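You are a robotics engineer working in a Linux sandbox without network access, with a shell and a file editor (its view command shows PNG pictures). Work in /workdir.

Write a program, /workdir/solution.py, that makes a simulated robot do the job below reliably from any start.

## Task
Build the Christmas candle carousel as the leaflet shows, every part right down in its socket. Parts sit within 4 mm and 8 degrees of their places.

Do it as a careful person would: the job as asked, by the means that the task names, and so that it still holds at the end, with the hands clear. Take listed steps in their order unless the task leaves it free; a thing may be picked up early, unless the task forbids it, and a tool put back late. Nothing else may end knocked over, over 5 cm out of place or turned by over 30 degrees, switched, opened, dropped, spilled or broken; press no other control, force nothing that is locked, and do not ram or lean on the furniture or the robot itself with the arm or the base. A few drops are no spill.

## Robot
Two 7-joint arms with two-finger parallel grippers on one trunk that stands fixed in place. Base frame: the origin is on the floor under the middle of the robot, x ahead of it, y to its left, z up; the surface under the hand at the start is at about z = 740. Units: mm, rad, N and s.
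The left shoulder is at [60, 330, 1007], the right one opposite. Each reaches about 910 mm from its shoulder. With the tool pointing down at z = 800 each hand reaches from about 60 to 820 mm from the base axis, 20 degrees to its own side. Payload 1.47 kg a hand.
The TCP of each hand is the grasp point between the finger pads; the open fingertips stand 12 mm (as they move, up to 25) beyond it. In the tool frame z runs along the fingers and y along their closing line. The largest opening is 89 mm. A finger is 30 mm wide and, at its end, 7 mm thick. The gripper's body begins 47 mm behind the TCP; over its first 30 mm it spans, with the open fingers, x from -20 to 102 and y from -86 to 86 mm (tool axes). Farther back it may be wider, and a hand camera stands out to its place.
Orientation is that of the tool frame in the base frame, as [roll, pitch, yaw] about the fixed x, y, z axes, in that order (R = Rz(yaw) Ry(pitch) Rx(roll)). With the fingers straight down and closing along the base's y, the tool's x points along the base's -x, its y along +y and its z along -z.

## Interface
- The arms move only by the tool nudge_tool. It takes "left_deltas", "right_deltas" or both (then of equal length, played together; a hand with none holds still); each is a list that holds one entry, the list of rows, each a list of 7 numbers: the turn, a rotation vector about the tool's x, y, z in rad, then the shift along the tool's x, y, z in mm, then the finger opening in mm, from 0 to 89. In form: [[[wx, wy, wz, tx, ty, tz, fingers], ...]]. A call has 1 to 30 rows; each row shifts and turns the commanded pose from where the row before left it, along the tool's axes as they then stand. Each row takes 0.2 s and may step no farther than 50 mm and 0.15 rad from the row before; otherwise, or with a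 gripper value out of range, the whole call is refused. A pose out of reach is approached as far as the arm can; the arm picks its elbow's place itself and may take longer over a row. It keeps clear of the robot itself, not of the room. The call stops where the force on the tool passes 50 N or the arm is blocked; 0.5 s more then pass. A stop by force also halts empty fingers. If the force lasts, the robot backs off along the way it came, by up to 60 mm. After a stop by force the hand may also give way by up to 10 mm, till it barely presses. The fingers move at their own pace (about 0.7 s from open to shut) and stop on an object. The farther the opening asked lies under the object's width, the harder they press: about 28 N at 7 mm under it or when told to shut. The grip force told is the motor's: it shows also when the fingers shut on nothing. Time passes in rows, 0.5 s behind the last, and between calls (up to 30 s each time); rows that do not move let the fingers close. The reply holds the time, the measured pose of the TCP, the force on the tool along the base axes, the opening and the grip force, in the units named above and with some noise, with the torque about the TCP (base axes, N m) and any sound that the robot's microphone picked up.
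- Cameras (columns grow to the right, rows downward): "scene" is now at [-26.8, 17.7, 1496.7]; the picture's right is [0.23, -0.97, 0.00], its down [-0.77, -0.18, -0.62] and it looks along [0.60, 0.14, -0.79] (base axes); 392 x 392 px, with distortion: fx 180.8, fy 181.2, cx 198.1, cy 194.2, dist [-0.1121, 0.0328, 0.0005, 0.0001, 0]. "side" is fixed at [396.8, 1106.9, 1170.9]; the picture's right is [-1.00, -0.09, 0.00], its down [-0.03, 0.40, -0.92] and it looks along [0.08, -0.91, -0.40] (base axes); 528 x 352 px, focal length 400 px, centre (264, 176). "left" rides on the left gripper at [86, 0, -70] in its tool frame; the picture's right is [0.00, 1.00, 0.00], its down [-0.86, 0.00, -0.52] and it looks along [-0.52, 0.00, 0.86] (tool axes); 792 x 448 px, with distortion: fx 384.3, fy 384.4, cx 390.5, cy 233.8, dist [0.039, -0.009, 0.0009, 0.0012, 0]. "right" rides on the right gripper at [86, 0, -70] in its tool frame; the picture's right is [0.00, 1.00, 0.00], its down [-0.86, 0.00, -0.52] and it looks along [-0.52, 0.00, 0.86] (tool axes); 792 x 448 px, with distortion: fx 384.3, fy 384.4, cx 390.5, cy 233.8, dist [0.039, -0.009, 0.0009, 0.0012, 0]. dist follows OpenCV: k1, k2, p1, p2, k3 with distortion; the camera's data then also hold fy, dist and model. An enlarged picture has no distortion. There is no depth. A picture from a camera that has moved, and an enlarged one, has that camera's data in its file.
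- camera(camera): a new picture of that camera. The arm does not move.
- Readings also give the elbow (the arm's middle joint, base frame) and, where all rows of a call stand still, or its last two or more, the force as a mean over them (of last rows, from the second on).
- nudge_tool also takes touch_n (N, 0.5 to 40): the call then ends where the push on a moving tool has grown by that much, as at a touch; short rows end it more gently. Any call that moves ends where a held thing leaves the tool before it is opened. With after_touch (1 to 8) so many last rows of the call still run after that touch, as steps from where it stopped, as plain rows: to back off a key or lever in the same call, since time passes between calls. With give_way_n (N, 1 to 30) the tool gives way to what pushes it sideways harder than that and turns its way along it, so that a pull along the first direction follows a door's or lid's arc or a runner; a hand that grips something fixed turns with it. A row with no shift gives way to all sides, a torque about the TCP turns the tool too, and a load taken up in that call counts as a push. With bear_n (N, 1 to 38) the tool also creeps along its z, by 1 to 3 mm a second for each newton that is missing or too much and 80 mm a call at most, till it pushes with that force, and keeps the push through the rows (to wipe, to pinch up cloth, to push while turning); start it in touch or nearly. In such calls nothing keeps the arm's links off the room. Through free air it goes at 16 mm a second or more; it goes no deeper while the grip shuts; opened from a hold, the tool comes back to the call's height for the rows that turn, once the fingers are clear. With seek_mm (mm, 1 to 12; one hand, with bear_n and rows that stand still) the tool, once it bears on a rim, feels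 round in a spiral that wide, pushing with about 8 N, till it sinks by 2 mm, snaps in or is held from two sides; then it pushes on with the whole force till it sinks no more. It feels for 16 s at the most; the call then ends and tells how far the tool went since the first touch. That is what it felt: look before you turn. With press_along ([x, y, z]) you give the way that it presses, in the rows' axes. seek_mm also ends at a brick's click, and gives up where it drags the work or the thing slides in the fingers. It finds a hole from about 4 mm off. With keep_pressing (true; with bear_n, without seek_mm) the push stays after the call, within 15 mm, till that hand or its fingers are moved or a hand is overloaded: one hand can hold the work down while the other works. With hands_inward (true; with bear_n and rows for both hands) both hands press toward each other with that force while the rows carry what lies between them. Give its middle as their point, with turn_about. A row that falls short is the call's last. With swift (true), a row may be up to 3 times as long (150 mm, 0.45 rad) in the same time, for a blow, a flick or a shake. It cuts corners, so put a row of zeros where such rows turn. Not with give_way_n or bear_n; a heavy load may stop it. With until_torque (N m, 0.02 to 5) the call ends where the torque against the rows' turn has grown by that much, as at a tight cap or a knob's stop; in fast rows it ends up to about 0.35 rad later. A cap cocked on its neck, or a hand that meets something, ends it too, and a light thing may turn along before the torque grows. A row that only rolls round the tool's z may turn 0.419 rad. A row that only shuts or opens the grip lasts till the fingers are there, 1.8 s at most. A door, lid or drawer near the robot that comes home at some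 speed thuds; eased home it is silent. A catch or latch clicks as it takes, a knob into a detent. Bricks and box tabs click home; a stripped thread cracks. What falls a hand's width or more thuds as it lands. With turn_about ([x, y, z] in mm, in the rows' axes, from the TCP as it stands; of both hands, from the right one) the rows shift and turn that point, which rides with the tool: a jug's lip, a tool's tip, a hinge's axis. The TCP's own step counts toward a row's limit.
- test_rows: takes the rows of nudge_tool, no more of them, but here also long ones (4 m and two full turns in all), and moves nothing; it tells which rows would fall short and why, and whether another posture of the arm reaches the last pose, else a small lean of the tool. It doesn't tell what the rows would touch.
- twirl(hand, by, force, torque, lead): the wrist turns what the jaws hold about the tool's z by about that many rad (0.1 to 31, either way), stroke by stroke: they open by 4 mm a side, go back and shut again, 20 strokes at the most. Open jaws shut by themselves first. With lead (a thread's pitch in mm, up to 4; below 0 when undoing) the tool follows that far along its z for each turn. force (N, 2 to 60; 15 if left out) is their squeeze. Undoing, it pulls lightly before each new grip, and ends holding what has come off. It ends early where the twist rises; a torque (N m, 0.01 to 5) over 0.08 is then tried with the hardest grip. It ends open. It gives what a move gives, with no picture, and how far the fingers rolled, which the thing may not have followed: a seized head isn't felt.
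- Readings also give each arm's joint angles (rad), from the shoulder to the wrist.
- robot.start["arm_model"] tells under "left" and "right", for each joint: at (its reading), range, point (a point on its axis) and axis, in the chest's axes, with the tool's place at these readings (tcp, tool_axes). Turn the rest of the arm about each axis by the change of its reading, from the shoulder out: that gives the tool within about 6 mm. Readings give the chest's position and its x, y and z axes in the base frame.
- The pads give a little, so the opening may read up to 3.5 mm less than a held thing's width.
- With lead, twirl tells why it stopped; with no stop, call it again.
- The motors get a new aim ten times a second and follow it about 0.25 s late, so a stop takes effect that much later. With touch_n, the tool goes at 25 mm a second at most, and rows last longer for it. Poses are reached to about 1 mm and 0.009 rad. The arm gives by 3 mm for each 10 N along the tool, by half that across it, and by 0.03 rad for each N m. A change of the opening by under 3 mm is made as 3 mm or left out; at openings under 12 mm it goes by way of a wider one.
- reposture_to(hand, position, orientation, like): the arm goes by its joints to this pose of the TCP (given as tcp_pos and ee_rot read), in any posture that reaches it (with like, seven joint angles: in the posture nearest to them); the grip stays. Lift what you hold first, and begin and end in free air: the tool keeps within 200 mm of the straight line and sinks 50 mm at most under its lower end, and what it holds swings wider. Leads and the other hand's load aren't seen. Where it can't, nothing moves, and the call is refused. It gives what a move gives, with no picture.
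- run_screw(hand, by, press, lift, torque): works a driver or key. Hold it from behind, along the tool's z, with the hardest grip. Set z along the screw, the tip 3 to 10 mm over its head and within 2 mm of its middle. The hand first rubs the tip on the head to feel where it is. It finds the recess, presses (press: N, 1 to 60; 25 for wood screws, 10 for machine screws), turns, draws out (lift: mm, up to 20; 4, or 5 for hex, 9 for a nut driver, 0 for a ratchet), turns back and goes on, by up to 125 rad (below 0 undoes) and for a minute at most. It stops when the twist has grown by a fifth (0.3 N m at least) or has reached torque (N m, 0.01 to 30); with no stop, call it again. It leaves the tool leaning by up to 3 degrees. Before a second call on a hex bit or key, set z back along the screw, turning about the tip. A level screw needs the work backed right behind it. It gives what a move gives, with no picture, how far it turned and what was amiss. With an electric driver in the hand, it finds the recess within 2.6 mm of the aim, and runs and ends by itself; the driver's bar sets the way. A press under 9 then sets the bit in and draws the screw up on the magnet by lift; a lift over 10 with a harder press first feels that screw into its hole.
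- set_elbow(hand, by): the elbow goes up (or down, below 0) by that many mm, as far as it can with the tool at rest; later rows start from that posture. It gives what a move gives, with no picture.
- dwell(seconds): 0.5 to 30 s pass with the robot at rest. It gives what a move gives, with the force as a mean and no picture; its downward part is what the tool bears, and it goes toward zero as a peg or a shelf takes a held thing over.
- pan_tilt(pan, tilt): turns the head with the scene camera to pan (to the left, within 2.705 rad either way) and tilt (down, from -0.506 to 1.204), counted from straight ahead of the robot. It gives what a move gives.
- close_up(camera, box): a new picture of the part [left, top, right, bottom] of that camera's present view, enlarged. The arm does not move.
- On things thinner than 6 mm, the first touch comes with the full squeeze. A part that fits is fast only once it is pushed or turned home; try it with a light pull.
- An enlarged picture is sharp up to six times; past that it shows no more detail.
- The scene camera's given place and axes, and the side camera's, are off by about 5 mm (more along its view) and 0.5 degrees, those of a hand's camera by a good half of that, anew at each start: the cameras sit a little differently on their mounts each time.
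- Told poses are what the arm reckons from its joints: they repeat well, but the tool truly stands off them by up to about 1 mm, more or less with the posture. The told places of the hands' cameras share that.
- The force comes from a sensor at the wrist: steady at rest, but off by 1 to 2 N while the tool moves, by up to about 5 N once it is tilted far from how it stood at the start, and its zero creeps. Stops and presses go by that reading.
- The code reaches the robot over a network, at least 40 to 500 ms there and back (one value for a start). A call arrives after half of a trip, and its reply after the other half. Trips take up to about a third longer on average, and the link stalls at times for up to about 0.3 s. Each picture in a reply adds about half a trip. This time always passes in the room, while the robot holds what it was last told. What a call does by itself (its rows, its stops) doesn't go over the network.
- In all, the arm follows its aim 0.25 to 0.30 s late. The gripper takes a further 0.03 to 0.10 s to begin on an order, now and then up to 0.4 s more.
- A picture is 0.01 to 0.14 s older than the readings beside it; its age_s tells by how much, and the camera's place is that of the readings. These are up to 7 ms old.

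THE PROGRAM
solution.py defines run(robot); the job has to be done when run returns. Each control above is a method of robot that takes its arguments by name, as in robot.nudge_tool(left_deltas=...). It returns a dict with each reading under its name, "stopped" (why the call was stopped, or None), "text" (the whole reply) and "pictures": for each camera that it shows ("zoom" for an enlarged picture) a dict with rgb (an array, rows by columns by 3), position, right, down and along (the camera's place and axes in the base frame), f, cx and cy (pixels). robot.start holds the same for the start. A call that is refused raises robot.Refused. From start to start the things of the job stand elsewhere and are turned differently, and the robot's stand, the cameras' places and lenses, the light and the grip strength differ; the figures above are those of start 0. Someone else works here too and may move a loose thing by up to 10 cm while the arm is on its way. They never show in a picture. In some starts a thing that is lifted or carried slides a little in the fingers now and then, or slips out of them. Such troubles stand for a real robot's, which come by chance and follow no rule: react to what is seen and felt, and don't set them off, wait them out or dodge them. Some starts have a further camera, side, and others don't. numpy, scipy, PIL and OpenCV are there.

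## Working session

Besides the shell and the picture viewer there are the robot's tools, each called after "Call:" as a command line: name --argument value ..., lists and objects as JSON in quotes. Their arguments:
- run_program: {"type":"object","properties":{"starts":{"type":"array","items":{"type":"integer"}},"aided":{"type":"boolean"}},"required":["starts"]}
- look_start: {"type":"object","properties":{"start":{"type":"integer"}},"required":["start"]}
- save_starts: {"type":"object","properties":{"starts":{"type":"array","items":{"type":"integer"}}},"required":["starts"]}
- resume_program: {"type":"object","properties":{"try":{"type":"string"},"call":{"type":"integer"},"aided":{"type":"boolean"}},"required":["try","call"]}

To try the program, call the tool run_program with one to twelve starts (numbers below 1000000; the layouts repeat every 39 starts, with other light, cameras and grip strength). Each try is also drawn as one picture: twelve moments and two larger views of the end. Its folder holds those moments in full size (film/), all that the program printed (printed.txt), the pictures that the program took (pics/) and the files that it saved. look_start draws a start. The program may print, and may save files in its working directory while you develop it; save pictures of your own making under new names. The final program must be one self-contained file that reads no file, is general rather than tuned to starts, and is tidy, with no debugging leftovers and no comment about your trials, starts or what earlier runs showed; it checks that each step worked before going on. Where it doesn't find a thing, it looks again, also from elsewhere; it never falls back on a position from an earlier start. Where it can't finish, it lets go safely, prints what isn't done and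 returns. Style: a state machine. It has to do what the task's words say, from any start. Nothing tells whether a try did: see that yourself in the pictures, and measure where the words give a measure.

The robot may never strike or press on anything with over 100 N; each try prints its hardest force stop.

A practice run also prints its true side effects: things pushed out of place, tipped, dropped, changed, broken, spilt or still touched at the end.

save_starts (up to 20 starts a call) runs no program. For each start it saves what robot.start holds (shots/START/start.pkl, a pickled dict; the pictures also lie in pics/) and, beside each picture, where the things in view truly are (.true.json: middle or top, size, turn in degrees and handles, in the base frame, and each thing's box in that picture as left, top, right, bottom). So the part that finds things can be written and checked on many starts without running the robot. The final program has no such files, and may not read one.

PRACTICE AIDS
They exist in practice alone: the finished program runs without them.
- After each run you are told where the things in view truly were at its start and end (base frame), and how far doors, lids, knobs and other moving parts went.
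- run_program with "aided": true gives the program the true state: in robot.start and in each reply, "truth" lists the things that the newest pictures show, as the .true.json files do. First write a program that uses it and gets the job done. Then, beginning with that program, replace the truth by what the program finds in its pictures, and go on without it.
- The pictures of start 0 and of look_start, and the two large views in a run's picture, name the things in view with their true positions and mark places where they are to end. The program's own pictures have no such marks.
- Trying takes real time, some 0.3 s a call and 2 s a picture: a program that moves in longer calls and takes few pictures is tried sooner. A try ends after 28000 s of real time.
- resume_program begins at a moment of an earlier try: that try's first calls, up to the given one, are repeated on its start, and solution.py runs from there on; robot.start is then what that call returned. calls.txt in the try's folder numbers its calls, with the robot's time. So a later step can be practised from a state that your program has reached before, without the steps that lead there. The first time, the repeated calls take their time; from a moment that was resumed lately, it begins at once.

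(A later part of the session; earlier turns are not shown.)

```bash
cd /workdir && cat src/e_find.py
```

```text
# ---------------------------------------------------------------- finding things on the table

TABLE_Z = 740.0
ON_TABLE = (0.01, 0.01, 1.0, 20.0, 20.0, 1.0)
ANYHOW = (0.1, 0.1, 0.2, 8.0, 8.0, 3.0)
UNSEEN = 255


class Chart:
    """The views laid over one another as seen from above, at any height over the table."""

    CELL = 2.5
    CORNER = np.array([100.0, -800.0])
    SHAPE = (720, 440)

    def __init__(self, views, known=(), table=None):
        self.views = views
        self.pictures = [view.materials.copy() for view in views]
        self.levels = {}
        self.off_table = np.zeros(self.SHAPE, bool)
        if table is not None:
            corners = np.round((table - self.CORNER) / self.CELL).astype(np.int32)
            self.off_table = cv2.polylines(cv2.fillConvexPoly(np.ones(self.SHAPE), corners, 0), [corners], True, 0, 16) > 0
        for view, picture in zip(views, self.pictures):
            picture[view.cover(view.screens).any(0)] = UNSEEN
        self.leave_out(known)

    def leave_out(self, bodies):
        """Blanks these bodies, but not what lies on them in other colours."""
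        for view, picture in zip(self.views, self.pictures):
            picture[np.take_along_axis(view.cover(bodies), view.materials[None], 0)[0]] = UNSEEN
        self.levels.clear()

    def place(self, cells):
        return self.CORNER + self.CELL * np.asarray(cells, float)

    def warp(self, view, picture, height):
        to_world = np.array([[self.CELL, 0, self.CORNER[0]], [0, self.CELL, self.CORNER[1]],
                             [0, 0, TABLE_Z + height], [0, 0, 1]])
        K = np.array([[view.f, 0, view.centre[0]], [0, view.f, view.centre[1]], [0, 0, 1]])
        H = K @ inv(view.T)[:3] @ to_world
        flat_view = cv2.warpPerspective(picture, H, self.SHAPE[::-1], flags=cv2.INTER_NEAREST | cv2.WARP_INVERSE_MAP,
                                        borderValue=UNSEEN)
        rows, columns = np.ogrid[:self.SHAPE[0], :self.SHAPE[1]]
        flat_view[H[2, 0] * columns + H[2, 1] * rows + H[2, 2] < 20] = UNSEEN
        return flat_view

    def level(self, height):
        """For each material, the share of the views that show it in each cell."""
        if height not in self.levels:
            stack = np.array([self.warp(v, p, height) for v, p in zip(self.views, self.pictures)])
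            stack[:, self.off_table] = UNSEEN
            seen = np.maximum(np.sum(stack != UNSEEN, 0), 1)
            self.levels[height] = [(np.sum(stack == m, 0) / seen).astype(np.float32) for m in range(DARK)]
        return self.levels[height]

    def table(self):
        """The table top's outline."""
        green = cv2.morphologyEx((self.level(0)[TABLE] > 0.6).astype(np.uint8), cv2.MORPH_OPEN, np.ones((7, 7)))
        outlines, _ = cv2.findContours(green, cv2.RETR_EXTERNAL, cv2.CHAIN_APPROX_SIMPLE)
        largest = max(map(cv2.contourArea, outlines))
        corners = np.vstack([o[:, 0] for o in outlines if cv2.contourArea(o) > 0.03 * largest])
        return cv2.convexHull(self.place(corners).astype(np.float32))[:, 0]

    def matches(self, mesh, rest, height, period, count):
        """The best places (score, pose) for a mesh that rests so, judged at this height."""
        points, face = mesh.surface(1.5)
        points, material = apply(rest, points), mesh.material[face]
        order = np.argsort(points[:, 2])
        order = order[points[order, 2] < height + 25]
        points, material = points[order], material[order]
        middle = (points.max(0) + points.min(0)) / 2 * [1, 1, 0]
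        extent = np.linalg.norm((points - middle)[:, :2], axis=1).max()
        half = int(extent / self.CELL) + 5
        shares = self.level(height)
        best, best_yaw = np.full(self.SHAPE, -1, np.float32), np.zeros(self.SHAPE, np.float32)
        for yaw in np.linspace(0, period, int(period * extent / 9) + 1, endpoint=False):
            cells = np.round(((points - middle) @ rot(Z * yaw).T)[:, :2] / self.CELL).astype(int) + half
            plan = np.zeros((2 * half + 1,) * 2, np.uint8)
            plan[cells[:, 1], cells[:, 0]] = material
            rim = (cv2.dilate(plan, np.ones((7, 7))) > 0) & (cv2.dilate(plan, np.ones((3, 3))) == 0)
            areas = np.bincount(plan.ravel(), minlength=DARK)[:DARK] * (np.arange(DARK) != TABLE)
            weights = np.sqrt(areas) / np.sqrt(areas).sum()
            score = 0
            for m in np.nonzero(areas > 0.03 * areas.sum())[0]:
                kernel = (plan == m) * weights[m] / areas[m] - (m == areas.argmax()) * 0.7 * rim / rim.sum()
                score = score + cv2.filter2D(shares[m], -1, kernel.astype(np.float32))
            best_yaw[score > best] = yaw
            best = np.maximum(best, score)
        found = []
        for _ in range(count):
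            row, column = np.unravel_index(best.argmax(), self.SHAPE)
            pose = flat(*self.place((column, row)), TABLE_Z, best_yaw[row, column]) @ frame(-middle) @ rest
            found.append((float(best[row, column]), pose))
            cv2.circle(best, (int(column), int(row)), 7, -1, -1)
        return found

    def agreement(self, poses, points, material):
        """For each pose, how well the points show in their own colours; each material counts about alike."""
        weight = np.bincount(material)[material] ** -0.7
        world, score = carried(poses, points), np.zeros(len(poses))
        for view, picture in zip(self.views, self.pictures):
            if view.inside(view.project(world.mean((0, 1)))):
                u, v = np.moveaxis(np.clip(np.round(view.project(world)).astype(int), 0, view.size - 1), -1, 0)
                score += ((picture[v, u] == material) + 0.4 * (picture[v, u] == UNSEEN)) @ weight
        return score

    def best_lean(self, pose):
        """A leaning turntable turned and shifted to where its disc and its shaft show."""
        points, face = TURNTABLE.mesh.surface(6)
        material, disc = TURNTABLE.mesh.material[face], apply(pose, (0, 0, 27))
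        poses = np.array([shifted(turned(pose, Z * yaw, disc), (x, y, 0)) for yaw in np.arange(0, 2 * PI, 0.07)
                          for x in range(-6, 7, 3) for y in range(-6, 7, 3)])
        return poses[self.agreement(poses, points[material != RED], material[material != RED]).argmax()]

    def best_tumble(self, kind, pose):
        """A part that may lie on something or lean on it, rolled, tilted and raised to where it shows."""
        random, mesh = np.random.default_rng(0), kind.mesh
        points, face = mesh.surface(5)
        roll = 4 * X * (kind is VANE)
        poses = np.array([pose @ turned(np.eye(4), roll * random.normal(), NECK) for _ in range(30)])
        for scale in 0.8 ** np.arange(12):
            turns = Rotation.from_rotvec(random.normal(0, 0.25 * scale, (16 * len(poses), 3))).as_matrix()
            poses = np.repeat(poses, 16, 0)
            middles = carried(poses, mesh.middle[None])[:, 0] + random.normal(0, 8 * scale, (len(poses), 3))
            poses[:, :3, :3] = turns @ poses[:, :3, :3]
            poses[:, :3, 3] = middles - poses[:, :3, :3] @ mesh.middle
            poses[:, 2, 3] += np.maximum(0, TABLE_Z - carried(poses, points)[..., 2].min(1))
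            poses = poses[np.argsort(-self.agreement(poses, points, mesh.material[face]))[:30]]
        return poses[0]


def likeness(mesh, pose, views, others=()):
    """The share of the mesh's visible surface that shows in its own colours, and how much of it is seen."""
    points, face = mesh.surface(3 if mesh.radius < 100 else 6)
    points, normals, material = apply(pose, points), mesh.normal[face] @ pose[:3, :3].T, mesh.material[face]
    agree, total = 0, 0
    for view in views:
        seen = apply(inv(view.T), points)
        facing = np.sum(normals * unit(view.T[:3, 3] - points), 1) > 0.4
        k = np.nonzero(facing & (material != DARK) & (seen[:, 2] > 20) & view.inside(view.pixels(seen)))[0]
        k = k[~view.hidden(seen[k], [(mesh, pose), *others, *view.screens])]
        u, v = np.round(view.pixels(seen[k])).astype(int).T
        agree, total = agree + np.sum(view.materials[v, u] == material[k]), total + len(k)
    return agree / max(total, 1), total / len(points)


def sighting(view, mesh, pose, others, reach):
    """The mesh's edges in a view whose camera may still be off, or None if it does not show well."""
    start = slide_to_edges(view, mesh, pose, (0, 0, 0, 20, 20, 1), reach, others)
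    fit = fit_pose(mesh, start, [view], (0.02, 0.02, 0.05, reach, reach, 4), 0.4 * reach, others)
    return fit.matches[0] if fit.share > 0.65 and fit.points > 50 else None


def finger_sighting(view):
    bare = copy.copy(view)
    bare.screens = [block_behind_fingers(view)]
    match = sighting(bare, finger_mesh(view.gap, pieces=3), view.tool, [], 5)
    return match and (view, *match[1:])


def block_behind_fingers(view):
    tip = fingertip(view.gap)
    return Mesh(block((-16, 16), (-70, 70), (tip - 45, tip - 28), DARK)), view.tool


def adjust_cameras(bodies, views):
    """Corrects the cameras' mounts so that all views agree on the fingers and on the bodies (mesh, pose).

    Each view may itself be off a little, as the told poses are. Returns the bodies' poses.
    """
    spread = []

    def unknown(turn, shift):
        spread.append(np.r_[np.broadcast_to(turn, 3), np.broadcast_to(shift, 3)])
        return len(spread) - 1

    starts = [frame((*pose[:2, 3], TABLE_Z), rot(swing(pose[:3, 2], Z)) @ pose[:3, :3]) for _, pose in bodies]
    of_body = [unknown((0.003, 0.003, 1), (30, 30, 0.3)) for _ in bodies]
    of_camera = {view.camera: unknown(0.006, 2.5) for view in views}
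    of_fingers = {view.camera: unknown(0.004, 0.25) for view in views}
    sightings = []
    for view in views:
        c, j = of_camera[view.camera], unknown(0.001, 0.5)
        sightings.append((finger_sighting(view), view.tool, of_fingers[view.camera], unknown(1e-4, 0.1), c))
        for k, (mesh, pose) in enumerate(bodies):
            sightings.append((sighting(view, mesh, pose, bodies[:k] + bodies[k + 1:], 10), starts[k], of_body[k], j, c))
    spread = np.array(spread)
    x = np.zeros_like(spread)

    def motion(k):
        return frame(x[k, 3:], rot(x[k, :3]))

    for scale in (20, 10, 5, 2, 1, 0.7, 0.7, 0.7):
        information, pull = np.diag(1 / spread.ravel() ** 2), -(x / spread ** 2).ravel()
        for match, start, k, j, c in sightings:
            if match:
                view, points, normal, target, clear, _ = match
                T = inv(view.told @ motion(j) @ motion(c)) @ start @ motion(k)
                seen = apply(T, points)
                miss, slope = edge_misses(view, seen, normal, target)
                of_eye = -np.c_[np.cross(seen, slope), slope]
                J = np.c_[np.cross(points, slope @ T[:3, :3]), slope @ T[:3, :3], of_eye, of_eye]
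                weight = clear / (1 + (miss / scale) ** 2) ** 2 / 2
                columns = (6 * np.array([[k], [j], [c]]) + np.arange(6)).ravel()
                information[np.ix_(columns, columns)] += J.T @ (J * weight[:, None])
                pull[columns] += J.T @ (miss * weight)
        x += np.linalg.solve(information, pull).reshape(-1, 6)
    for camera, c in of_camera.items():
        camera.correction = motion(c)
    return [start @ motion(k) for start, k in zip(starts, of_body)]


def edge_strength(view, mesh, pose, others):
    _, _, points, directions = contour(view, mesh, pose, others, count=200)
    if len(points) == 0:
        return 0.0
    uv, normal = edge_normals(view, pose, points, directions)
    step = max(1.0, 0.8 * view.scale_at(pose[:3, 3]))
    change = view.sample(uv + step * normal, round(step)) - view.sample(uv - step * normal, round(step))
    return np.minimum(np.linalg.norm(change, axis=1), 0.15).mean()


def best_spin(kind, pose, views, others):
    """The pose turned about its own axis to where its rings or holes meet the pictures' edges."""
    poses = [pose @ flat(0, 0, 0, a) for a in np.arange(-kind.period / 2, kind.period / 2, 0.085)]
    return max(poses, key=lambda T: sum(edge_strength(view, kind.mesh, T, others) for view in views))


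def both_ways_up(pose):
    """A vane lying pin down and pin up with its blade where this pose has it; the two look much alike."""
    blade = NECK + 65 * X
    place = flat(*apply(pose, blade)[:2], TABLE_Z, bearing_of(pose[:3, 0]))
    return [place @ shifted(rest, -apply(rest, blade) * [1, 1, 0]) for rest, _ in VANE.rests]


def best_views(mesh, pose, views, others):
    amounts = [likeness(mesh, pose, [view], others)[1] for view in views]
    return [views[k] for k in np.argsort(amounts)[::-1][:3] if amounts[k] > max(0.4 * max(amounts), 0.02)]


def locate(kind, pose, views, others, spread, reach, pivot=None):
    """Fits a thing near this pose in the views that show it best. Returns the fit and its likeness."""
    best = best_views(kind.mesh, pose, views, others)
    if not best:
        return Fit(pose), 0.0
    guesses, fits = [(pose, spread, 0)], []
    if kind is VANE and apply(pose, kind.mesh.V)[:, 2].min() < TABLE_Z + 6:
        guesses = [(rest, (0.015, 0.015, 0.2, 8, 8, 0.5), 0.1) for rest in both_ways_up(pose)]
        if all(angle_between(rest[:3, 2], pose[:3, 2]) > 0.15 for rest in both_ways_up(pose)):
            guesses.append((pose, ANYHOW, 0))
    for pose, spread, favour in guesses:
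        start = slide_to_edges(best[0], kind.mesh, pose, spread, reach, others)
        if kind in (HUB, TURNTABLE):
            starts = [start]
            if kind is TURNTABLE:
                starts += [turned(T, tilt * heading(k * PI / 3), apply(T, 12 * Z))
                           for T, tilt in ((pose, 0.07), (start, 0.04)) for k in range(6)]
            rough = [fit_pose(kind.mesh, T, best, spread, 4, others, pivot, pose) for T in starts]
            start = pose = best_spin(kind, max(rough, key=lambda fit: fit.share).pose, best, others)
        fits += [(fit_pose(kind.mesh, T, best, spread, width, others, pivot, pose), favour)
                 for T, width in ((pose, 2.5), (start, 0.6 * reach + 1))]
    fit, _ = max(fits, key=lambda entry: entry[0].share + entry[1])
    return fit, likeness(kind.mesh, fit.pose, best, others)[0]


def nearest_fit(kind, seat, pose):
    """The seat turned about its axis as near to the pose as the part's shape allows."""
    yaw = bearing_of((inv(seat) @ pose)[:3, 0])
    return seat @ flat(0, 0, 0, yaw - wrap(yaw, kind.period) if kind in (CROSS, VANE) else yaw)


def misfit(kind, seat, pose):
    """How far a part is from sitting in a seat, in mm and rad."""
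    error = inv(nearest_fit(kind, seat, pose)) @ pose
    return norm(error[:3, 3]), norm(rotvec(error[:3, :3]))


class Thing:
    """A thing on the table; a part that is built in also knows its holder and which seat of it it has."""

    def __init__(self, kind, pose):
        self.kind, self.pose = kind, pose
        self.holder, self.seat = None, None

    def __str__(self):
        return f'{self.kind.name} at {self.middle.round().astype(int).tolist()}'

    @property
    def spread(self):
        """How far its pose may be off, by the way in which it stands."""
        if self.holder and self.kind not in (TURNTABLE, HUB):
            return (0.02, 0.02, 0.05, 2, 2, 3) if self.kind is CROSS else (0.04, 0.04, 0.05, 0.6, 0.6, 3)
        standing = self.pose[2, 2] > 0.998 and self.pose[2, 3] < TABLE_Z + 3 and self.kind is not TURNTABLE
        return (0.005, 0.005, 0.2, 8, 8, 0.8) if standing else (0.04, 0.04, 0.2, 8, 8, 1)

    @property
    def pivot(self):
        return 0 * Z if self.holder else self.kind.mesh.middle

    @property
    def pin_up(self):
        return self.kind is VANE and self.pose[2, 2] < 0

    @property
    def body(self):
        return self.kind.mesh, self.pose

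    @property
    def middle(self):
        return apply(self.pose, self.kind.mesh.middle)

    def points(self, spacing=4):
        return apply(self.pose, self.kind.mesh.surface(spacing)[0])


class Scene:
    """Everything that is known to stand on the table."""

    KINDS = (LEAFLET, BASE, TURNTABLE, CROSS, POST_RACK, VANE_RACK, POST, CANDLE, STAND, HUB, VANE, TREE)

    def __init__(self):
        self.things = []
        self.table = None

    def all(self, kind):
        return [thing for thing in self.things if thing.kind is kind]

    def one(self, kind):
        return next(iter(self.all(kind)), None)

    def missing(self):
        return [kind for kind in self.KINDS if len(self.all(kind)) < kind.count]

    def bodies(self, *without):
        return [thing.body for thing in self.things if thing not in without]

    def cloud(self, *without):
        return np.vstack([np.zeros((1, 3))] + [thing.points(12 if thing.kind is LEAFLET else 4)
                                               for thing in self.things if thing not in without])

    def riders(self, holder):
        return [rider for thing in self.things if thing.holder is holder for rider in (thing, *self.riders(thing))]

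    def move(self, thing, pose):
        """Gives a thing a new pose; what is built into it goes along."""
        motion = pose @ inv(thing.pose)
        for rider in self.riders(thing):
            rider.pose = motion @ rider.pose
        thing.pose = pose

    def loose(self, kind):
        return [thing for thing in self.all(kind) if thing.seat is None]

    def wanting(self):
        """How many parts of each kind are still to be built in, in the leaflet's order."""
        counts = {kind: kind.count - sum(thing.seat is not None for thing in self.all(kind)) for kind in SEATS}
        return {kind: count for kind, count in counts.items() if count}

    def free_seats(self, kind):
        """The poses of the seats for this kind that are still empty, by their numbers."""
        holder = self.one(SEATS[kind].holder) if kind in SEATS else None
        if not holder or not (holder.holder or holder.kind is BASE):
            return {}
        taken = [thing.seat for thing in self.all(kind)]
        return {k: holder.pose @ pose for k, pose in enumerate(SEATS[kind].poses) if k not in taken}

    def assign(self, thing, slack=1.0):
        """Notes the seat in which a part sits, if it does."""
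        thing.holder, thing.seat = None, None
        for k, seat in self.free_seats(thing.kind).items():
            distance, angle = misfit(thing.kind, seat, thing.pose)
            if distance < 3.2 * slack and angle < 0.11 * slack:
                thing.holder, thing.seat = self.one(SEATS[thing.kind].holder), k

    def built_over(self, thing):
        """Whether other parts keep this one from being taken out again."""
        return bool(self.riders(thing)) or thing.kind in (POST, TREE) and any(t.holder for t in self.all(CROSS))

    def on_table(self, point):
        """How far this point lies inside the table's outline."""
        return cv2.pointPolygonTest(self.table, (float(point[0]), float(point[1])), True)

    def is_new(self, kind, pose):
        middle = apply(pose, kind.mesh.middle)
        return self.on_table(middle) > -5 and all(norm(thing.middle - middle) > 12 for thing in self.things)

    def rack_of(self, thing):
        """The rack in which a part stands, if it does."""
        return next((rack for rack in self.things for kind, slot in rack.kind.slots
                     if kind is thing.kind and norm((rack.pose @ slot - thing.pose)[:3, 3]) < 10), None)

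    def half_in(self, thing):
        """The number of the seat in which a part stands without being right down, if it does."""
        for k, seat in self.free_seats(thing.kind).items():
            offset = (inv(seat) @ thing.pose)[:3, 3]
            if norm(offset[:2]) < 4 and offset[2] < 0.7 * SEATS[thing.kind].depth and seat[:3, 2] @ thing.pose[:3, 2] > 0.98:
                return k
        return None

    def relocate(self, thing, views, reach):
        """Fits a known thing anew. Once vanes cover the hub's holes, it is they that show how it is turned."""
        others, vanes = self.bodies(thing), self.riders(thing) if thing.kind is HUB else []
        if len(vanes) < 3:
            return locate(thing.kind, thing.pose, views, others, thing.spread, reach, thing.pivot)
        rotor = Mesh(*[(apply(inv(thing.pose) @ part.pose, vertices), faces, material)
                       for part in (thing, *vanes) for vertices, faces, material in part.kind.mesh.pieces])
        rest = self.bodies(thing, *vanes)
        views = best_views(rotor, thing.pose, views, rest)
        fits = [fit_pose(rotor, thing.pose @ flat(0, 0, 0, spin), views, thing.spread, 5, rest, thing.pivot)
                for spin in np.arange(-0.5, 0.51, 0.1)]
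        pose = max(fits, key=lambda fit: fit.share).pose
        others = rest + [(VANE.mesh, pose @ inv(thing.pose) @ vane.pose) for vane in vanes]
        fit = fit_pose(HUB.mesh, pose, views, (0.04, 0.04, 0.01, 8, 8, 1), 2, others, thing.pivot)
        return fit, likeness(HUB.mesh, fit.pose, views, others)[0]

    def review(self, views, *held):
        """Looks for each thing where it was, and forgets it if it is no longer there."""
        for thing in sorted(self.things, key=lambda thing: self.KINDS.index(thing.kind)):
            others, seated = self.bodies(thing), thing.holder is not None
            if thing not in self.things or thing in held or likeness(*thing.body, views, others)[1] < 0.1:
                continue
            fit, alike = self.relocate(thing, views, 5)
            (fit.share < 0.7 or alike < 0.7) and note('   review', thing, (fit.pose - thing.pose)[:3, 3].round(1), round(fit.share, 2), round(alike, 2))  # DBG
            if min(fit.share, alike) > (0.7 if thing.kind in SEATS else 0.55):
                before = thing.pose
                self.move(thing, fit.pose)
                if not self.built_over(thing):
                    self.assign(thing, 1.25 if seated else 1)
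                if seated and thing.holder and thing.kind not in (TURNTABLE, CROSS, HUB):
                    thing.pose = before
            elif not seated or fit.share + alike < 0.7:
                gone = [thing, *self.riders(thing)]
                self.things = [other for other in self.things if other not in gone]

    def candidates(self, kind, chart):
        """Lists of poses in which to look for a kind of thing, each with how far off they may be."""
        slots = [rack.pose @ slot for rack in self.things for held, slot in rack.kind.slots if held is kind]
        yield [*self.free_seats(kind).values(), *slots], (0.03, 0.03, 0.03, 2, 2, 1), 3
        for rest, height in kind.rests:
            wanted = kind.count - len(self.all(kind))
            if wanted:
                upright = rest[2, 2] > 0.999
                matches = chart.matches(kind.mesh, rest, height, kind.period if upright else 2 * PI, wanted + 2)
                poses = [pose for score, pose in matches if score > 0.3]
                if kind is TURNTABLE and not upright:
                    poses = [chart.best_lean(pose) for pose in poses[:2]]
                if kind is LEAFLET:
                    poses = [pose if pose[0, 0] > 0 else pose @ flat(193, 0, 0, PI) for pose in poses]
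                loose = kind is TURNTABLE or not upright
                yield poses, (0.06, 0.06, 0.3, 8, 8, 2) if loose else ON_TABLE, 25 if kind is LEAFLET else 8
        for lift in (0, 20) if kind in SEATS and kind is not TURNTABLE else ():
            wanted, (rest, height) = kind.count - len(self.all(kind)), kind.rests[-1]
            if wanted:
                matches = chart.matches(kind.mesh, shifted(rest, lift * Z), height + lift, 2 * PI, wanted + 1)
                poses = [chart.best_tumble(kind, pose) for score, pose in matches if score > 0.2]
                yield poses + [pose @ turned(np.eye(4), PI * X, NECK) for pose in poses if kind is VANE], ANYHOW, 5

    def search(self, views):
        """Adds the missing things that the views show; a poor fit is taken only if no better one turns up."""
        chart = Chart(views, self.bodies(), self.table)
        for kind in self.missing():
            found = []
            for poses, spread, reach in self.candidates(kind, chart):
                for pose in poses:
                    if self.is_new(kind, pose) and likeness(kind.mesh, pose, views, self.bodies())[0] > 0.35:
                        fit, alike = locate(kind, pose, views, self.bodies(), spread, reach)
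                        DBG > 1 and note('   ', kind.name, fit.pose[:3, 3].round(1), round(fit.share, 2), round(alike, 2), fit.points)  # DBG
                        if fit.share > 0.5 and alike > 0.65 and fit.points > 15:
                            found.append((fit.share + alike, fit.pose))
                self.adopt(kind, [entry for entry in found if entry[0] > 1.65], chart)
            self.adopt(kind, found, chart)

    def adopt(self, kind, found, chart):
        for merit, pose in sorted(found, key=lambda entry: -entry[0]):
            if kind in self.missing() and self.is_new(kind, pose):
                self.things.append(Thing(kind, pose))
                merit < 1.6 and note('   weak', self.things[-1], round(merit, 2))  # DBG
                self.assign(self.things[-1])
                chart.leave_out([(kind.mesh, pose)])
```

```bash
cd /workdir && cat src/f_plan.py
```

```text
# ---------------------------------------------------------------- keeping clear

# The gripper's palm, body, plug, camera bracket and camera, on the side of positive y.
HAND_BOXES = [((-20, 20), (0, 52), (-75, -47)), ((-38, 38), (0, 54), (-150, -75)), ((-56, -30), (0, 18), (-123, -81)),
              ((38, 90), (0, 9), (-125, -88)), ((74, 114), (0, 24), (-102, -64))]
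FAR = 30.0
TALLEST = 260.0


def hand_boxes(gap):
    return np.array(finger_boxes(gap)[:5] + HAND_BOXES, np.float32)


def hand_corners(gap):
    corners = np.array([corner for box in hand_boxes(gap) for corner in itertools.product(*box)])
    return np.vstack([corners, corners * [1, -1, 1]])


def within(points, low, high):
    return np.logical_and.reduce([(points[:, d] > low[d]) & (points[:, d] < high[d]) for d in range(3)])


def hand_distance(poses, gap, cloud):
    """How near the hand comes to a cloud of points at each pose, up to FAR."""
    boxes, corners = hand_boxes(gap), carried(poses, hand_corners(gap))
    low, high = boxes[..., 0], boxes[..., 1]
    cloud = cloud[within(cloud, corners.min((0, 1)) - FAR, corners.max((0, 1)) + FAR)]
    out = np.full(len(poses), FAR)
    for k, pose in enumerate(poses):
        local = ((cloud - pose[:3, 3]) @ pose[:3, :3]).astype(np.float32)
        local[:, 1] = np.abs(local[:, 1])
        local = local[within(local, low.min(0) - FAR, high.max(0) + FAR)]
        if len(local):
            squares = sum(np.maximum(np.maximum(low[:, d, None] - local[:, d], local[:, d] - high[:, d, None]), 0) ** 2
                          for d in range(3))
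            out[k] = min(FAR, np.sqrt(squares.min()))
    return out


def arm_spheres(kinematics, q):
    """Centres and radii of spheres that enclose the arm and its hand; the first two are at the shoulder."""
    R, p, points, axes = kinematics.forward(q)
    shoulder, elbow, wrist = points[:, 1], points[:, 3], points[:, 5]
    forearm = axes[:, 4] * np.sign(np.sum(axes[:, 4] * (wrist - elbow), 1))[:, None]
    spheres = [(shoulder, 100), (shoulder - 150 * Z, 80), ((shoulder + elbow) / 2, 95), (elbow, 100)]
    spheres += [(wrist - d * forearm, 58) for d in (0, 60, 120, 180, 240)]
    spheres += [(wrist + d * axes[:, 5], 50) for d in (-45, 45)]
    spheres += [(p - d * R[:, :, 2], 46) for d in (175, 225, 265)]
    spheres += [(p + R @ at, radius) for at, radius in (((0, 0, -90), 90), ((90, 0, -85), 40), ((0, 0, -10), 60))]
    return np.stack([centre for centre, _ in spheres], 1), np.array([radius for _, radius in spheres])


class Obstacles:
    """What one arm has to keep clear of: the things on the table, the table, walls behind it and the other arm."""

    def __init__(self, scene, arm, *without):
        self.arm = arm
        self.cloud = scene.cloud(*without)
        self.level = TABLE_Z if scene.things else TABLE_Z + TALLEST
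        self.tree = cKDTree(self.cloud)
        across = np.array([-np.inf, np.inf]) if scene.table is None else scene.table[:, 1]
        self.walls = (across.min() - 100, across.max() + 100)
        other = arm.other
        centres, self.other_radii = arm_spheres(other.kinematics, np.array([other.joints if other.parked is None
                                                                           else other.parked]))
        self.other = centres[0]

    def room(self, q):
        """The room round the arm's links in each posture."""
        centres, radii = arm_spheres(self.arm.kinematics, q)
        apart = np.linalg.norm(centres[:, :, None] - self.other, axis=3) - radii[:, None] - self.other_radii
        own = np.linalg.norm(centres[:, 9:, None] - centres[:, None, :2], axis=3) - radii[9:, None] - radii[:2]
        walls = np.minimum(centres[..., 1] - self.walls[0], self.walls[1] - centres[..., 1]) - radii
        links = centres[:, 2:-3]
        things = np.minimum(self.tree.query(links, distance_upper_bound=100 + FAR)[0], links[..., 2] - self.level)
        return np.minimum.reduce([apart.min((1, 2)) - 20, own.min((1, 2)), walls.min(1), (things - radii[2:-3]).min(1)])

    def hand(self, poses, gap):
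        return hand_distance(poses, gap, self.cloud)

    def load(self, poses, points):
        """The room round points that ride with the tool."""
        world = carried(poses, points)
        return np.minimum(self.tree.query(world, distance_upper_bound=FAR)[0], world[..., 2] - TABLE_Z).min(1)


def height_over_table(poses, gap):
    return carried(poses, hand_corners(gap))[..., 2].min(1) - TABLE_Z


# ---------------------------------------------------------------- ways through the air

class Way:
    """Plans a way from one posture to another, as low and short as is safe, on straight lines of the joints."""

    def __init__(self, obstacles, start, goal, gap, load=None):
        self.obstacles, self.kinematics, self.gap, self.load = obstacles, obstacles.arm.kinematics, gap, load
        self.ends = np.array([start, goal])
        self.probes = np.array([(0, 0, 25), (110, 0, -70)] + ([] if load is None else [load[load[:, 2].argmax()]]))
        self.end_room, self.end_trace = self.room(self.ends), self.trace(self.ends)
        self.margin = 22

    def trace(self, q):
        return carried(self.kinematics.poses(q), self.probes)

    def room(self, q):
        obstacles, poses = self.obstacles, self.kinematics.poses(q)
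        amounts = [obstacles.room(q), obstacles.hand(poses, self.gap),
                   height_over_table(poses, self.gap) + TABLE_Z - obstacles.level]
        if self.load is not None:
            amounts.append(obstacles.load(poses, self.load))
        return np.minimum.reduce(amounts)

    def is_free(self, a, b):
        """Whether the way keeps its margin; near the ends it may be as tight as they are."""
        length = np.linalg.norm(np.diff(self.trace(np.linspace(a, b, 9)), axis=0), axis=2).sum(0).max()
        q = np.linspace(a, b, int(length / 12) + 3)
        for part in (q[2::5], q):
            away = np.linalg.norm(self.trace(part)[:, None] - self.end_trace, axis=3).max(2)
            needed = np.min(np.minimum(0.75 * self.end_room, self.end_room) - 0.5 + away * self.margin / 180, axis=1)
            if np.any(self.room(part) < np.minimum(needed, self.margin)):
                return False
        return True

    def moved(self, q, shifts):
        """The postures that the arm freely gets to from this one by shifting the tool, each with its shift."""
        pose = self.kinematics.poses(q[None])[0]
        found, reached = self.kinematics.solve([shifted(pose, by) for by in shifts], np.tile(q, (len(shifts), 1)))
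        return [(found[k], shifts[k]) for k in np.nonzero(reached)[0] if self.is_free(q, found[k])]

    def exits(self, q):
        pose = self.kinematics.poses(q[None])[0]
        inward = unit((self.kinematics.shoulder - pose[:3, 3]) * [1, 1, 0])
        shifts = [up * Z + side for up in (0, 45, 90, 140, 200, 270, 340) if pose[2, 3] + up < 1200 or up == 0
                  for side in (0 * Z, -70 * pose[:3, 2], 60 * inward, 150 * inward)]
        return [(q, 0 * Z)] + self.moved(q, shifts[1:])

    def over(self):
        """A way up from the start, across, and down to the goal."""
        start, goal = self.ends
        if self.is_free(start, goal):
            return [goal]
        pairs = sorted(itertools.product(self.exits(start), self.exits(goal)),
                       key=lambda pair: np.hypot(norm(pair[0][1]), norm(pair[1][1])))
        return next(([a, b, goal] for (a, _), (b, _) in pairs[:200] if self.is_free(a, b)), None)

    def around(self):
        """A way that is felt out from both ends in random steps, for a hand that is hemmed in."""
        random = np.random.default_rng(0)
        trees = [[[q]] for q in self.ends]
        for k in range(160):
            tree = trees[k % 2]
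            path = tree[random.integers(len(tree))]
            tree += [path + [q] for q, _ in self.moved(path[-1], random.normal((0, 0, 40), 55, (2, 3)))]
            out, back = (max(paths[-4:], key=lambda path: self.trace(path[-1][None])[0, 0, 2]) for paths in trees)
            if self.is_free(out[-1], back[-1]):
                return out[1:] + back[::-1]
        return None

    def plan(self):
        """The postures to go through, or None."""
        if self.end_room[1] < 0:
            return None
        way = self.over()
        self.margin = 10
        return way or self.over() or self.around()


# ---------------------------------------------------------------- grips

class Grip:
    """Where the tool stands in a part's axes, how wide the part is there, and how poor a hold that is.

    then is the grip that comes of this one when the fingers shut: a part that is pinched askew rolls.
    """

    def __init__(self, pose, width, opening, cost, then=None):
        self.pose, self.width, self.opening, self.cost, self.then = pose, width, opening, cost, then or self


# For each kind: the points to pinch, the camera's azimuths there, the widest that the pads may meet,
# and how much wider the fingers open.
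PINCHES = {
    BASE: ([(0, 0, 34)], [0], 16.5, 14),
    TURNTABLE: ([(0, 0, z) for z in (167, 130, 90)], [0], 5, 16),
    TREE: ([(0, 0, z) for z in (15, 22, 28)], [0], 27.5, 10),
    POST: ([(0, 0, z) for z in (113, 67)], [0], 16.5, 12),
    CROSS: ([(*(33 * heading(PI / 4))[:2], 6)], [PI / 4, -3 * PI / 4], 16.5, 12),
    CANDLE: ([(0, 0, z) for z in (56, 45)], [0], 14.5, 11),
    HUB: ([(0, 0, 10)], [0], 56.5, 14),
    VANE: ([(x, 0, 6) for x in (11, 6)], [PI, 0], 8.2, 8)}
LIFT = 45.0
LEANS = (-75, -60, -45, -30, -20, -10, 0, 10, 20, 30, 45, 60, 75, 90)


@functools.lru_cache(maxsize=None)
def grips_of(kind):
    """The sound grips on a kind of part, best first."""
    pinches, azimuths, widest, extra = PINCHES[kind]
    points = kind.mesh.surface(2 if kind is BASE else 1)[0]
    coarse = kind.mesh.surface(3)[0]
    found = []
    for pinch, azimuth, lean, depth in itertools.product(pinches, azimuths, LEANS, (17, 12, 8, 5, 3, 1.5, 0, -2, -4)):
        R = tool_axes(azimuth, np.radians(lean))
        tip = fingertip(widest) - 1.6
        pose = frame(pinch - R[:, 2] * (tip - depth), R)
        x, y, z = apply(inv(pose), points).T
        inset = np.minimum.reduce([14.3 - np.abs(x), tip - z, z - tip + 35])
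        between = (inset > 0) & (np.abs(y) < widest / 2 + extra / 2)
        width = 2 * np.abs(y[between]).max(initial=0)
        touch = between & (np.abs(y) > width / 2 - 0.3)
        nearby = (inset > -2) & (np.abs(y) < widest / 2 + extra / 2)
        if (0.8 * widest < width < widest and inset[touch].max() > 2.5 and 2 * np.abs(y[nearby]).max() < width + 0.4
                and hand_distance(pose[None], width + extra, coarse)[0] > 3.4):
            cost = 4 / inset[touch].max() + 8 / (np.hypot(np.ptp(x[touch]), np.ptp(z[touch])) + 3)
            cost += (lean / 40) ** 2 + 0.3 * pinches.index(pinch) + (kind is VANE) * 1.5 * azimuths.index(azimuth)
            found.append(Grip(pose, width, width + extra, cost))
    kept = []
    for grip in sorted(found, key=lambda grip: grip.cost):
        if all(np.abs((grip.pose - other.pose) * [20, 20, 20, 1]).max() > 1.4 for other in kept):
            kept.append(grip)
    return kept


def best_first(grips):
    return sorted(grips, key=lambda grip: grip.cost)


def fitting_grips(kind):
    """The grips for fitting a part in; those are poor in which it hides its tip or its seat from the camera."""
    def blind(grip):
        camera = apply(grip.pose, (86, 0, -70))[0]
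        return kind is VANE and camera > -48 or kind is TREE and camera < 20

    return best_first(Grip(grip.pose, grip.width, grip.opening, grip.cost + 6 * blind(grip)) for grip in grips_of(kind))


def askew(grip, roll, pin_up):
    """A grip on a vane's neck that is taken up with the fingers rolled about the neck."""
    square_on = turned(grip.pose, X * PI * pin_up, NECK)
    pose = turned(square_on, X * np.radians(roll), NECK)
    neck = VANE.mesh.surface(1)[0]
    _, y, z = apply(inv(pose), neck[neck[:, 0] < 29]).T
    width = 2 * np.abs(y[z < fingertip(grip.width) + 1]).max()
    cost = grip.cost + 0.5 + (roll / 35) ** 4
    return Grip(pose, width, width + 8, cost, Grip(square_on, grip.width, width + 8, cost))


def carrying_grips(thing):
    """The grips that do for a short carry from one place on the table to another."""
    grips = grips_of(thing.kind)
    if thing.kind is not VANE:
        return grips
    rolled = [askew(grip, roll, thing.pin_up) for grip in grips for roll in (-15, 15, 30, 42)]
    return best_first(rolled if thing.pin_up else grips + rolled)


def flipping_grips():
    """The grips on a vane that lies pin up in which the fingers point well toward its blade."""
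    return best_first(askew(grip, roll, True) for grip in grips_of(VANE) for roll in (15, 28)
                      if grip.pose[0, 0] < 0 and 0.45 < grip.pose[0, 2] < 0.75)


def equivalents(kind, pose):
    """The poses that a hand cannot tell from this one."""
    if kind is VANE:
        return [pose]
    if kind is CROSS:
        return [pose @ flat(0, 0, 0, k * PI / 2) for k in range(4)]
    if pose[2, 2] < 0.99:
        pose = pose @ flat(0, 0, 0, bearing_of(pose[2, :3]))
    flips = [np.eye(4), frame((0, 0, 134), rot(Y * PI))] if kind is POST and abs(pose[2, 2]) < 0.9 else [np.eye(4)]
    return [pose @ flip @ flat(0, 0, 0, k * PI / 12) for flip in flips for k in range(24)]


def upward(tool):
    """The direction in the plane between the fingers that is nearest to straight up."""
    across = tool[..., :3, 1]
    return unit(Z - across * across[..., 2:])


class Stance:
    """A tool pose at a part, and the pose and posture from which the hand comes down to it.

    index tells which of the part's poses it is for.
    """

    def __init__(self, index, part, tool, hover, posture, cost):
        self.index, self.part, self.tool, self.hover, self.posture, self.cost = index, part, tool, hover, posture, cost


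def stances(obstacles, parts, grip, rise, penalties=0.0, margin=2.5, best_only=True):
    """The ways to have this grip on a part in these poses, coming from rise mm above, best first."""
    arm = obstacles.arm
    kinematics = arm.kinematics
    tools = np.array(parts) @ grip.pose
    low = np.minimum(height_over_table(tools, grip.width), height_over_table(tools, grip.opening))
    wrist = np.linalg.norm(tools[:, :3, 3] - 247 * tools[:, :3, 2] - kinematics.shoulder, axis=1)
    k = np.nonzero((low > margin / 2) & (wrist < 740 - 2 * margin) & (tools[:, 2, 2] < -0.15))[0]
    if len(k):
        k = k[obstacles.hand(tools[k], grip.opening) > margin]
    if len(k) == 0:
        return []
    hovers = tools[k].copy()
    hovers[:, :3, 3] += rise * upward(hovers)
    q, reached = kinematics.solve(tools[k])
    above, reached_above = kinematics.solve(hovers, q, rounds=10)
    mishaps = sum(np.abs((tools - pose) * [60, 60, 60, 1]).max((1, 2)) < 20 for pose in arm.mishaps)
    cost = np.maximum(kinematics.strain(q), kinematics.strain(above))
    cost += (1.5 / np.maximum(low, 1) + 3 * mishaps + penalties)[k]
    found = []
    for j in sorted(np.nonzero(reached & reached_above)[0], key=lambda j: cost[j]):
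        if best_only and found and cost[j] + 0.2 > found[0].cost:
            break
        line = np.linspace(tools[k[j]], hovers[j], int(rise / 12) + 2)
        room = min(obstacles.hand(line, grip.opening).min(), obstacles.room(np.array([q[j], above[j]])).min())
        if room > margin:
            found.append(Stance(k[j], parts[k[j]], tools[k[j]], hovers[j], above[j], cost[j] + 8 / room - 8 / FAR))
            found.sort(key=lambda stance: stance.cost)
    return found


class Transfer:
    def __init__(self, thing, arm, grip, pick, place):
        self.thing, self.arm, self.grip, self.pick, self.place = thing, arm, grip, pick, place
        self.cost = grip.cost + pick.cost + place.cost


def plan_transfer(scene, arms, thing, grips, goals, rise, penalties=0.0):
    """The best way for one hand to take a thing and put it in one of the goal poses, or None."""
    best = None
    sources = equivalents(thing.kind, thing.pose)
    obstacles = {arm: Obstacles(scene, arm, thing) for arm in arms}
    for grip, arm in itertools.product(grips, arms):
        if best and best.cost < 1.5 * grip.cost + 0.5 * (best.cost - best.grip.cost) - 0.5 * best.grip.cost:
            break
        for pick in stances(obstacles[arm], sources, grip, LIFT)[:1]:
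            for place in stances(obstacles[arm], goals, grip.then, rise, penalties)[:1]:
                best = min(filter(None, [best, Transfer(thing, arm, grip, pick, place)]), key=lambda t: t.cost)
    return best


def free_spots(scene, thing, radius):
    """A grid of places on the table, and the room round a circle of this radius at each."""
    low, high = scene.table.min(0), scene.table.max(0)
    grid = np.array(list(itertools.product(np.arange(low[0], high[0], 12), np.arange(low[1], high[1], 12))))
    room = cKDTree(scene.cloud(thing)[:, :2]).query(grid)[0]
    return grid, np.minimum(room, [scene.on_table(spot) + 15 for spot in grid]) - radius


def distances(arms, spots):
    return [np.linalg.norm(spots - arm.kinematics.shoulder[:2], axis=1) for arm in arms]


def table_poses(scene, arms, thing, rest):
    """Free poses just over the table for a thing that rests so, twelve turns at each place."""
    middle = apply(rest, thing.kind.mesh.middle) * [1, 1, 0]
    grid, room = free_spots(scene, thing, np.linalg.norm((apply(rest, thing.kind.mesh.V) - middle)[:, :2], axis=1).max())
    far = distances(arms, grid)
    merit = np.minimum(room, 45) - 0.25 * sum(np.maximum(0, d - 560) + np.maximum(0, 420 - d) for d in far)
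    merit[room < 8] = -np.inf
    spots = []
    while len(spots) < 6 and merit.max() > -np.inf:
        spots.append(grid[merit.argmax()])
        merit[np.linalg.norm(grid - spots[-1], axis=1) < 90] = -np.inf
    return [flat(*spot, TABLE_Z, k * PI / 6) @ frame(-middle) @ rest for spot in spots for k in range(12)]


def relay_rests(thing):
    """The ways in which a thing may be set down for a fresh grip: as it came, or else lying as it does now."""
    rests = [rest for rest, _ in thing.kind.rests]
    if thing.kind is VANE:
        return [rests[int(thing.pin_up)]]
    return rests if thing.kind in (TREE, CANDLE) and thing.pose[2, 2] < 0.9 else rests[:1]


def plan_relay(scene, arms, thing, rest, grips, goals, rise):
    """Poses in which to set a thing down so that a hand can go on to the goals, and the cost of going on."""
    kind = thing.kind
    poses = table_poses(scene, arms, thing, rest)
    costs = np.full(len(poses), np.inf)
    for arm in arms if poses else ():
        obstacles, useful = Obstacles(scene, arm, thing), 0
        for grip in grips:
            for place in stances(obstacles, goals, grip.then, rise)[:1]:
                picks = stances(obstacles, poses, grip, LIFT, best_only=False)
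                useful += bool(picks)
                for pick in picks:
                    costs[pick.index] = min(costs[pick.index], grip.cost + pick.cost + place.cost)
            if useful == 3:
                break
    if kind.period == 0 and rest[2, 2] > 0.999 or kind in (HUB, TURNTABLE):
        costs = np.repeat(costs.reshape(-1, 12).min(1), 12)
    if thing.pin_up:
        poses = [pose @ inv(rest) @ kind.resting(rot(X * PI)) for pose in poses]
    return [shifted(pose, 2 * Z) for pose, cost in zip(poses, costs) if cost < np.inf], costs[costs < np.inf]


def on_blade_poses(scene, arms, thing):
    """Poses in which a vane stands on its blade's tip, leaning over a free place where it can lie pin down."""
    standing = shifted(VANE.resting(rot(Y * np.radians(70))), (85, 0, 3))
    return [flat(*pose[:2, 3], TABLE_Z, bearing_of(pose[:3, 0])) @ standing
            for pose in table_poses(scene, arms, thing, VANE.rests[0][0])]


def swing_down(stance):
    """The tool's track that lays a standing vane down, dragging its tip a little, and the vane's last pose."""
    pinch = NECK + 9 * X
    start, ahead = apply(stance.part, pinch), unit(stance.part[:3, 0] * [1, 1, 0])
    across, length = np.cross(Z, ahead), 90.0
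    first, last = np.arccos(-stance.part[2, 0]), np.radians(78)
    track = []
    for share in np.linspace(0, 1, 9):
        angle = first + share * (last - first)
        back = length * (np.sin(angle) - np.sin(first)) + 25 * np.sqrt(share)
        down = length * (np.cos(first) - np.cos(angle)) + 3
        track.append(shifted(turned(stance.tool, across * share * np.radians(55), start), -back * ahead - down * Z))
    lying = turned(stance.part, -across * (last - first), start)
    return np.array(track), shifted(lying, apply(track[-1] @ inv(stance.tool), start) - start)


def plan_flip(scene, arms, arm, grip):
    """The best stance from which to swing the held vane down, or None."""
    obstacles, options = Obstacles(scene, arm, arm.held), []
    for stance in stances(obstacles, on_blade_poses(scene, arms, arm.held), grip, LIFT, best_only=False):
        track, postures = swing_down(stance)[0], [stance.posture]
        for pose in track:
            (posture,), (reached,) = arm.kinematics.solve([pose], postures[-1:], rounds=10)
            if not reached or np.abs(posture - postures[-1]).max() > 0.5:
                break
            postures.append(posture)
        else:
            room = min(obstacles.hand(track, grip.opening).min(), obstacles.room(np.array(postures)).min())
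            if room > 10:
                options.append((stance.cost + arm.kinematics.strain(np.array(postures)).max() + 30 / room, stance))
    return min(options, key=lambda option: option[0])[1] if options else None


def plan_slide(scene, arms, thing):
    """The best way to draw a lying part into the open with the shut fingers pressing on it, or None."""
    points = thing.points(2)
    spot = apply(thing.pose, NECK + 58 * X) if thing.kind is VANE else thing.middle
    spot[2] = points[np.linalg.norm((points - spot)[:, :2], axis=1) < 8, 2].max()
    others = cKDTree(scene.cloud(thing))

    def room(by):
        return min(others.query(points + by)[0].min(), scene.on_table(thing.middle + by) - thing.kind.mesh.radius)

    shifts = [50 * heading(k * PI / 8) for k in range(16)]
    shifts = [by for by in shifts if min(room(by * share) for share in (0.15, 0.4, 0.7)) > room(0 * Z) - 1]
    by = max(shifts, key=room, default=0 * Z)
    if room(0 * Z) > 30 or room(by) < room(0 * Z) + 10:
        return None
    plans = []
    for arm in arms:
        obstacles = Obstacles(scene, arm, thing)
        for k, lean in itertools.product(range(12), (0, 0.35)):
            R = tool_axes(k * PI / 6, lean)
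            grip = Grip(inv(thing.pose) @ frame(spot - fingertip(0) * R[:, 2] + 15 * np.sin(lean) * Z, R), 0, 0, 9 * lean)
            ends = [stances(obstacles, [pose], grip, LIFT) for pose in (thing.pose, shifted(thing.pose, by))]
            if all(ends) and np.abs(ends[0][0].posture - ends[1][0].posture).max() < 0.6:
                plans.append(Transfer(thing, arm, grip, ends[0][0], ends[1][0]))
    return min(plans, key=lambda plan: plan.cost, default=None)


def better_base_poses(scene, arms):
    """Poses of the base that both hands would reach clearly better than where it stands, or none."""
    base = scene.one(BASE)
    grid, room = free_spots(scene, base, 100)
    spots = np.vstack([base.pose[:2, 3], grid[room > 12]])
    left, right = distances(arms, spots)
    cost = np.maximum(0, np.minimum(left, right) - 580) / 10 + np.maximum(0, left - 590) / 25
    cost += np.clip((right - 600) / 30, 0, 2.5) + np.maximum(0, 450 - np.minimum(left, right)) / 20
    cost[1:] += 1.5 + 25 / room[room > 12] + np.linalg.norm(spots[1:] - spots[0], axis=1) / 50
    best = cost.argmin()
    if best == 0:
        return []
    nearer = arms[int(right[best] < left[best])].kinematics.shoulder
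    return [flat(*spots[best], TABLE_Z, bearing_of(spots[best] - nearer[:2]) + PI / 4 + k * PI / 2) for k in range(4)]
```

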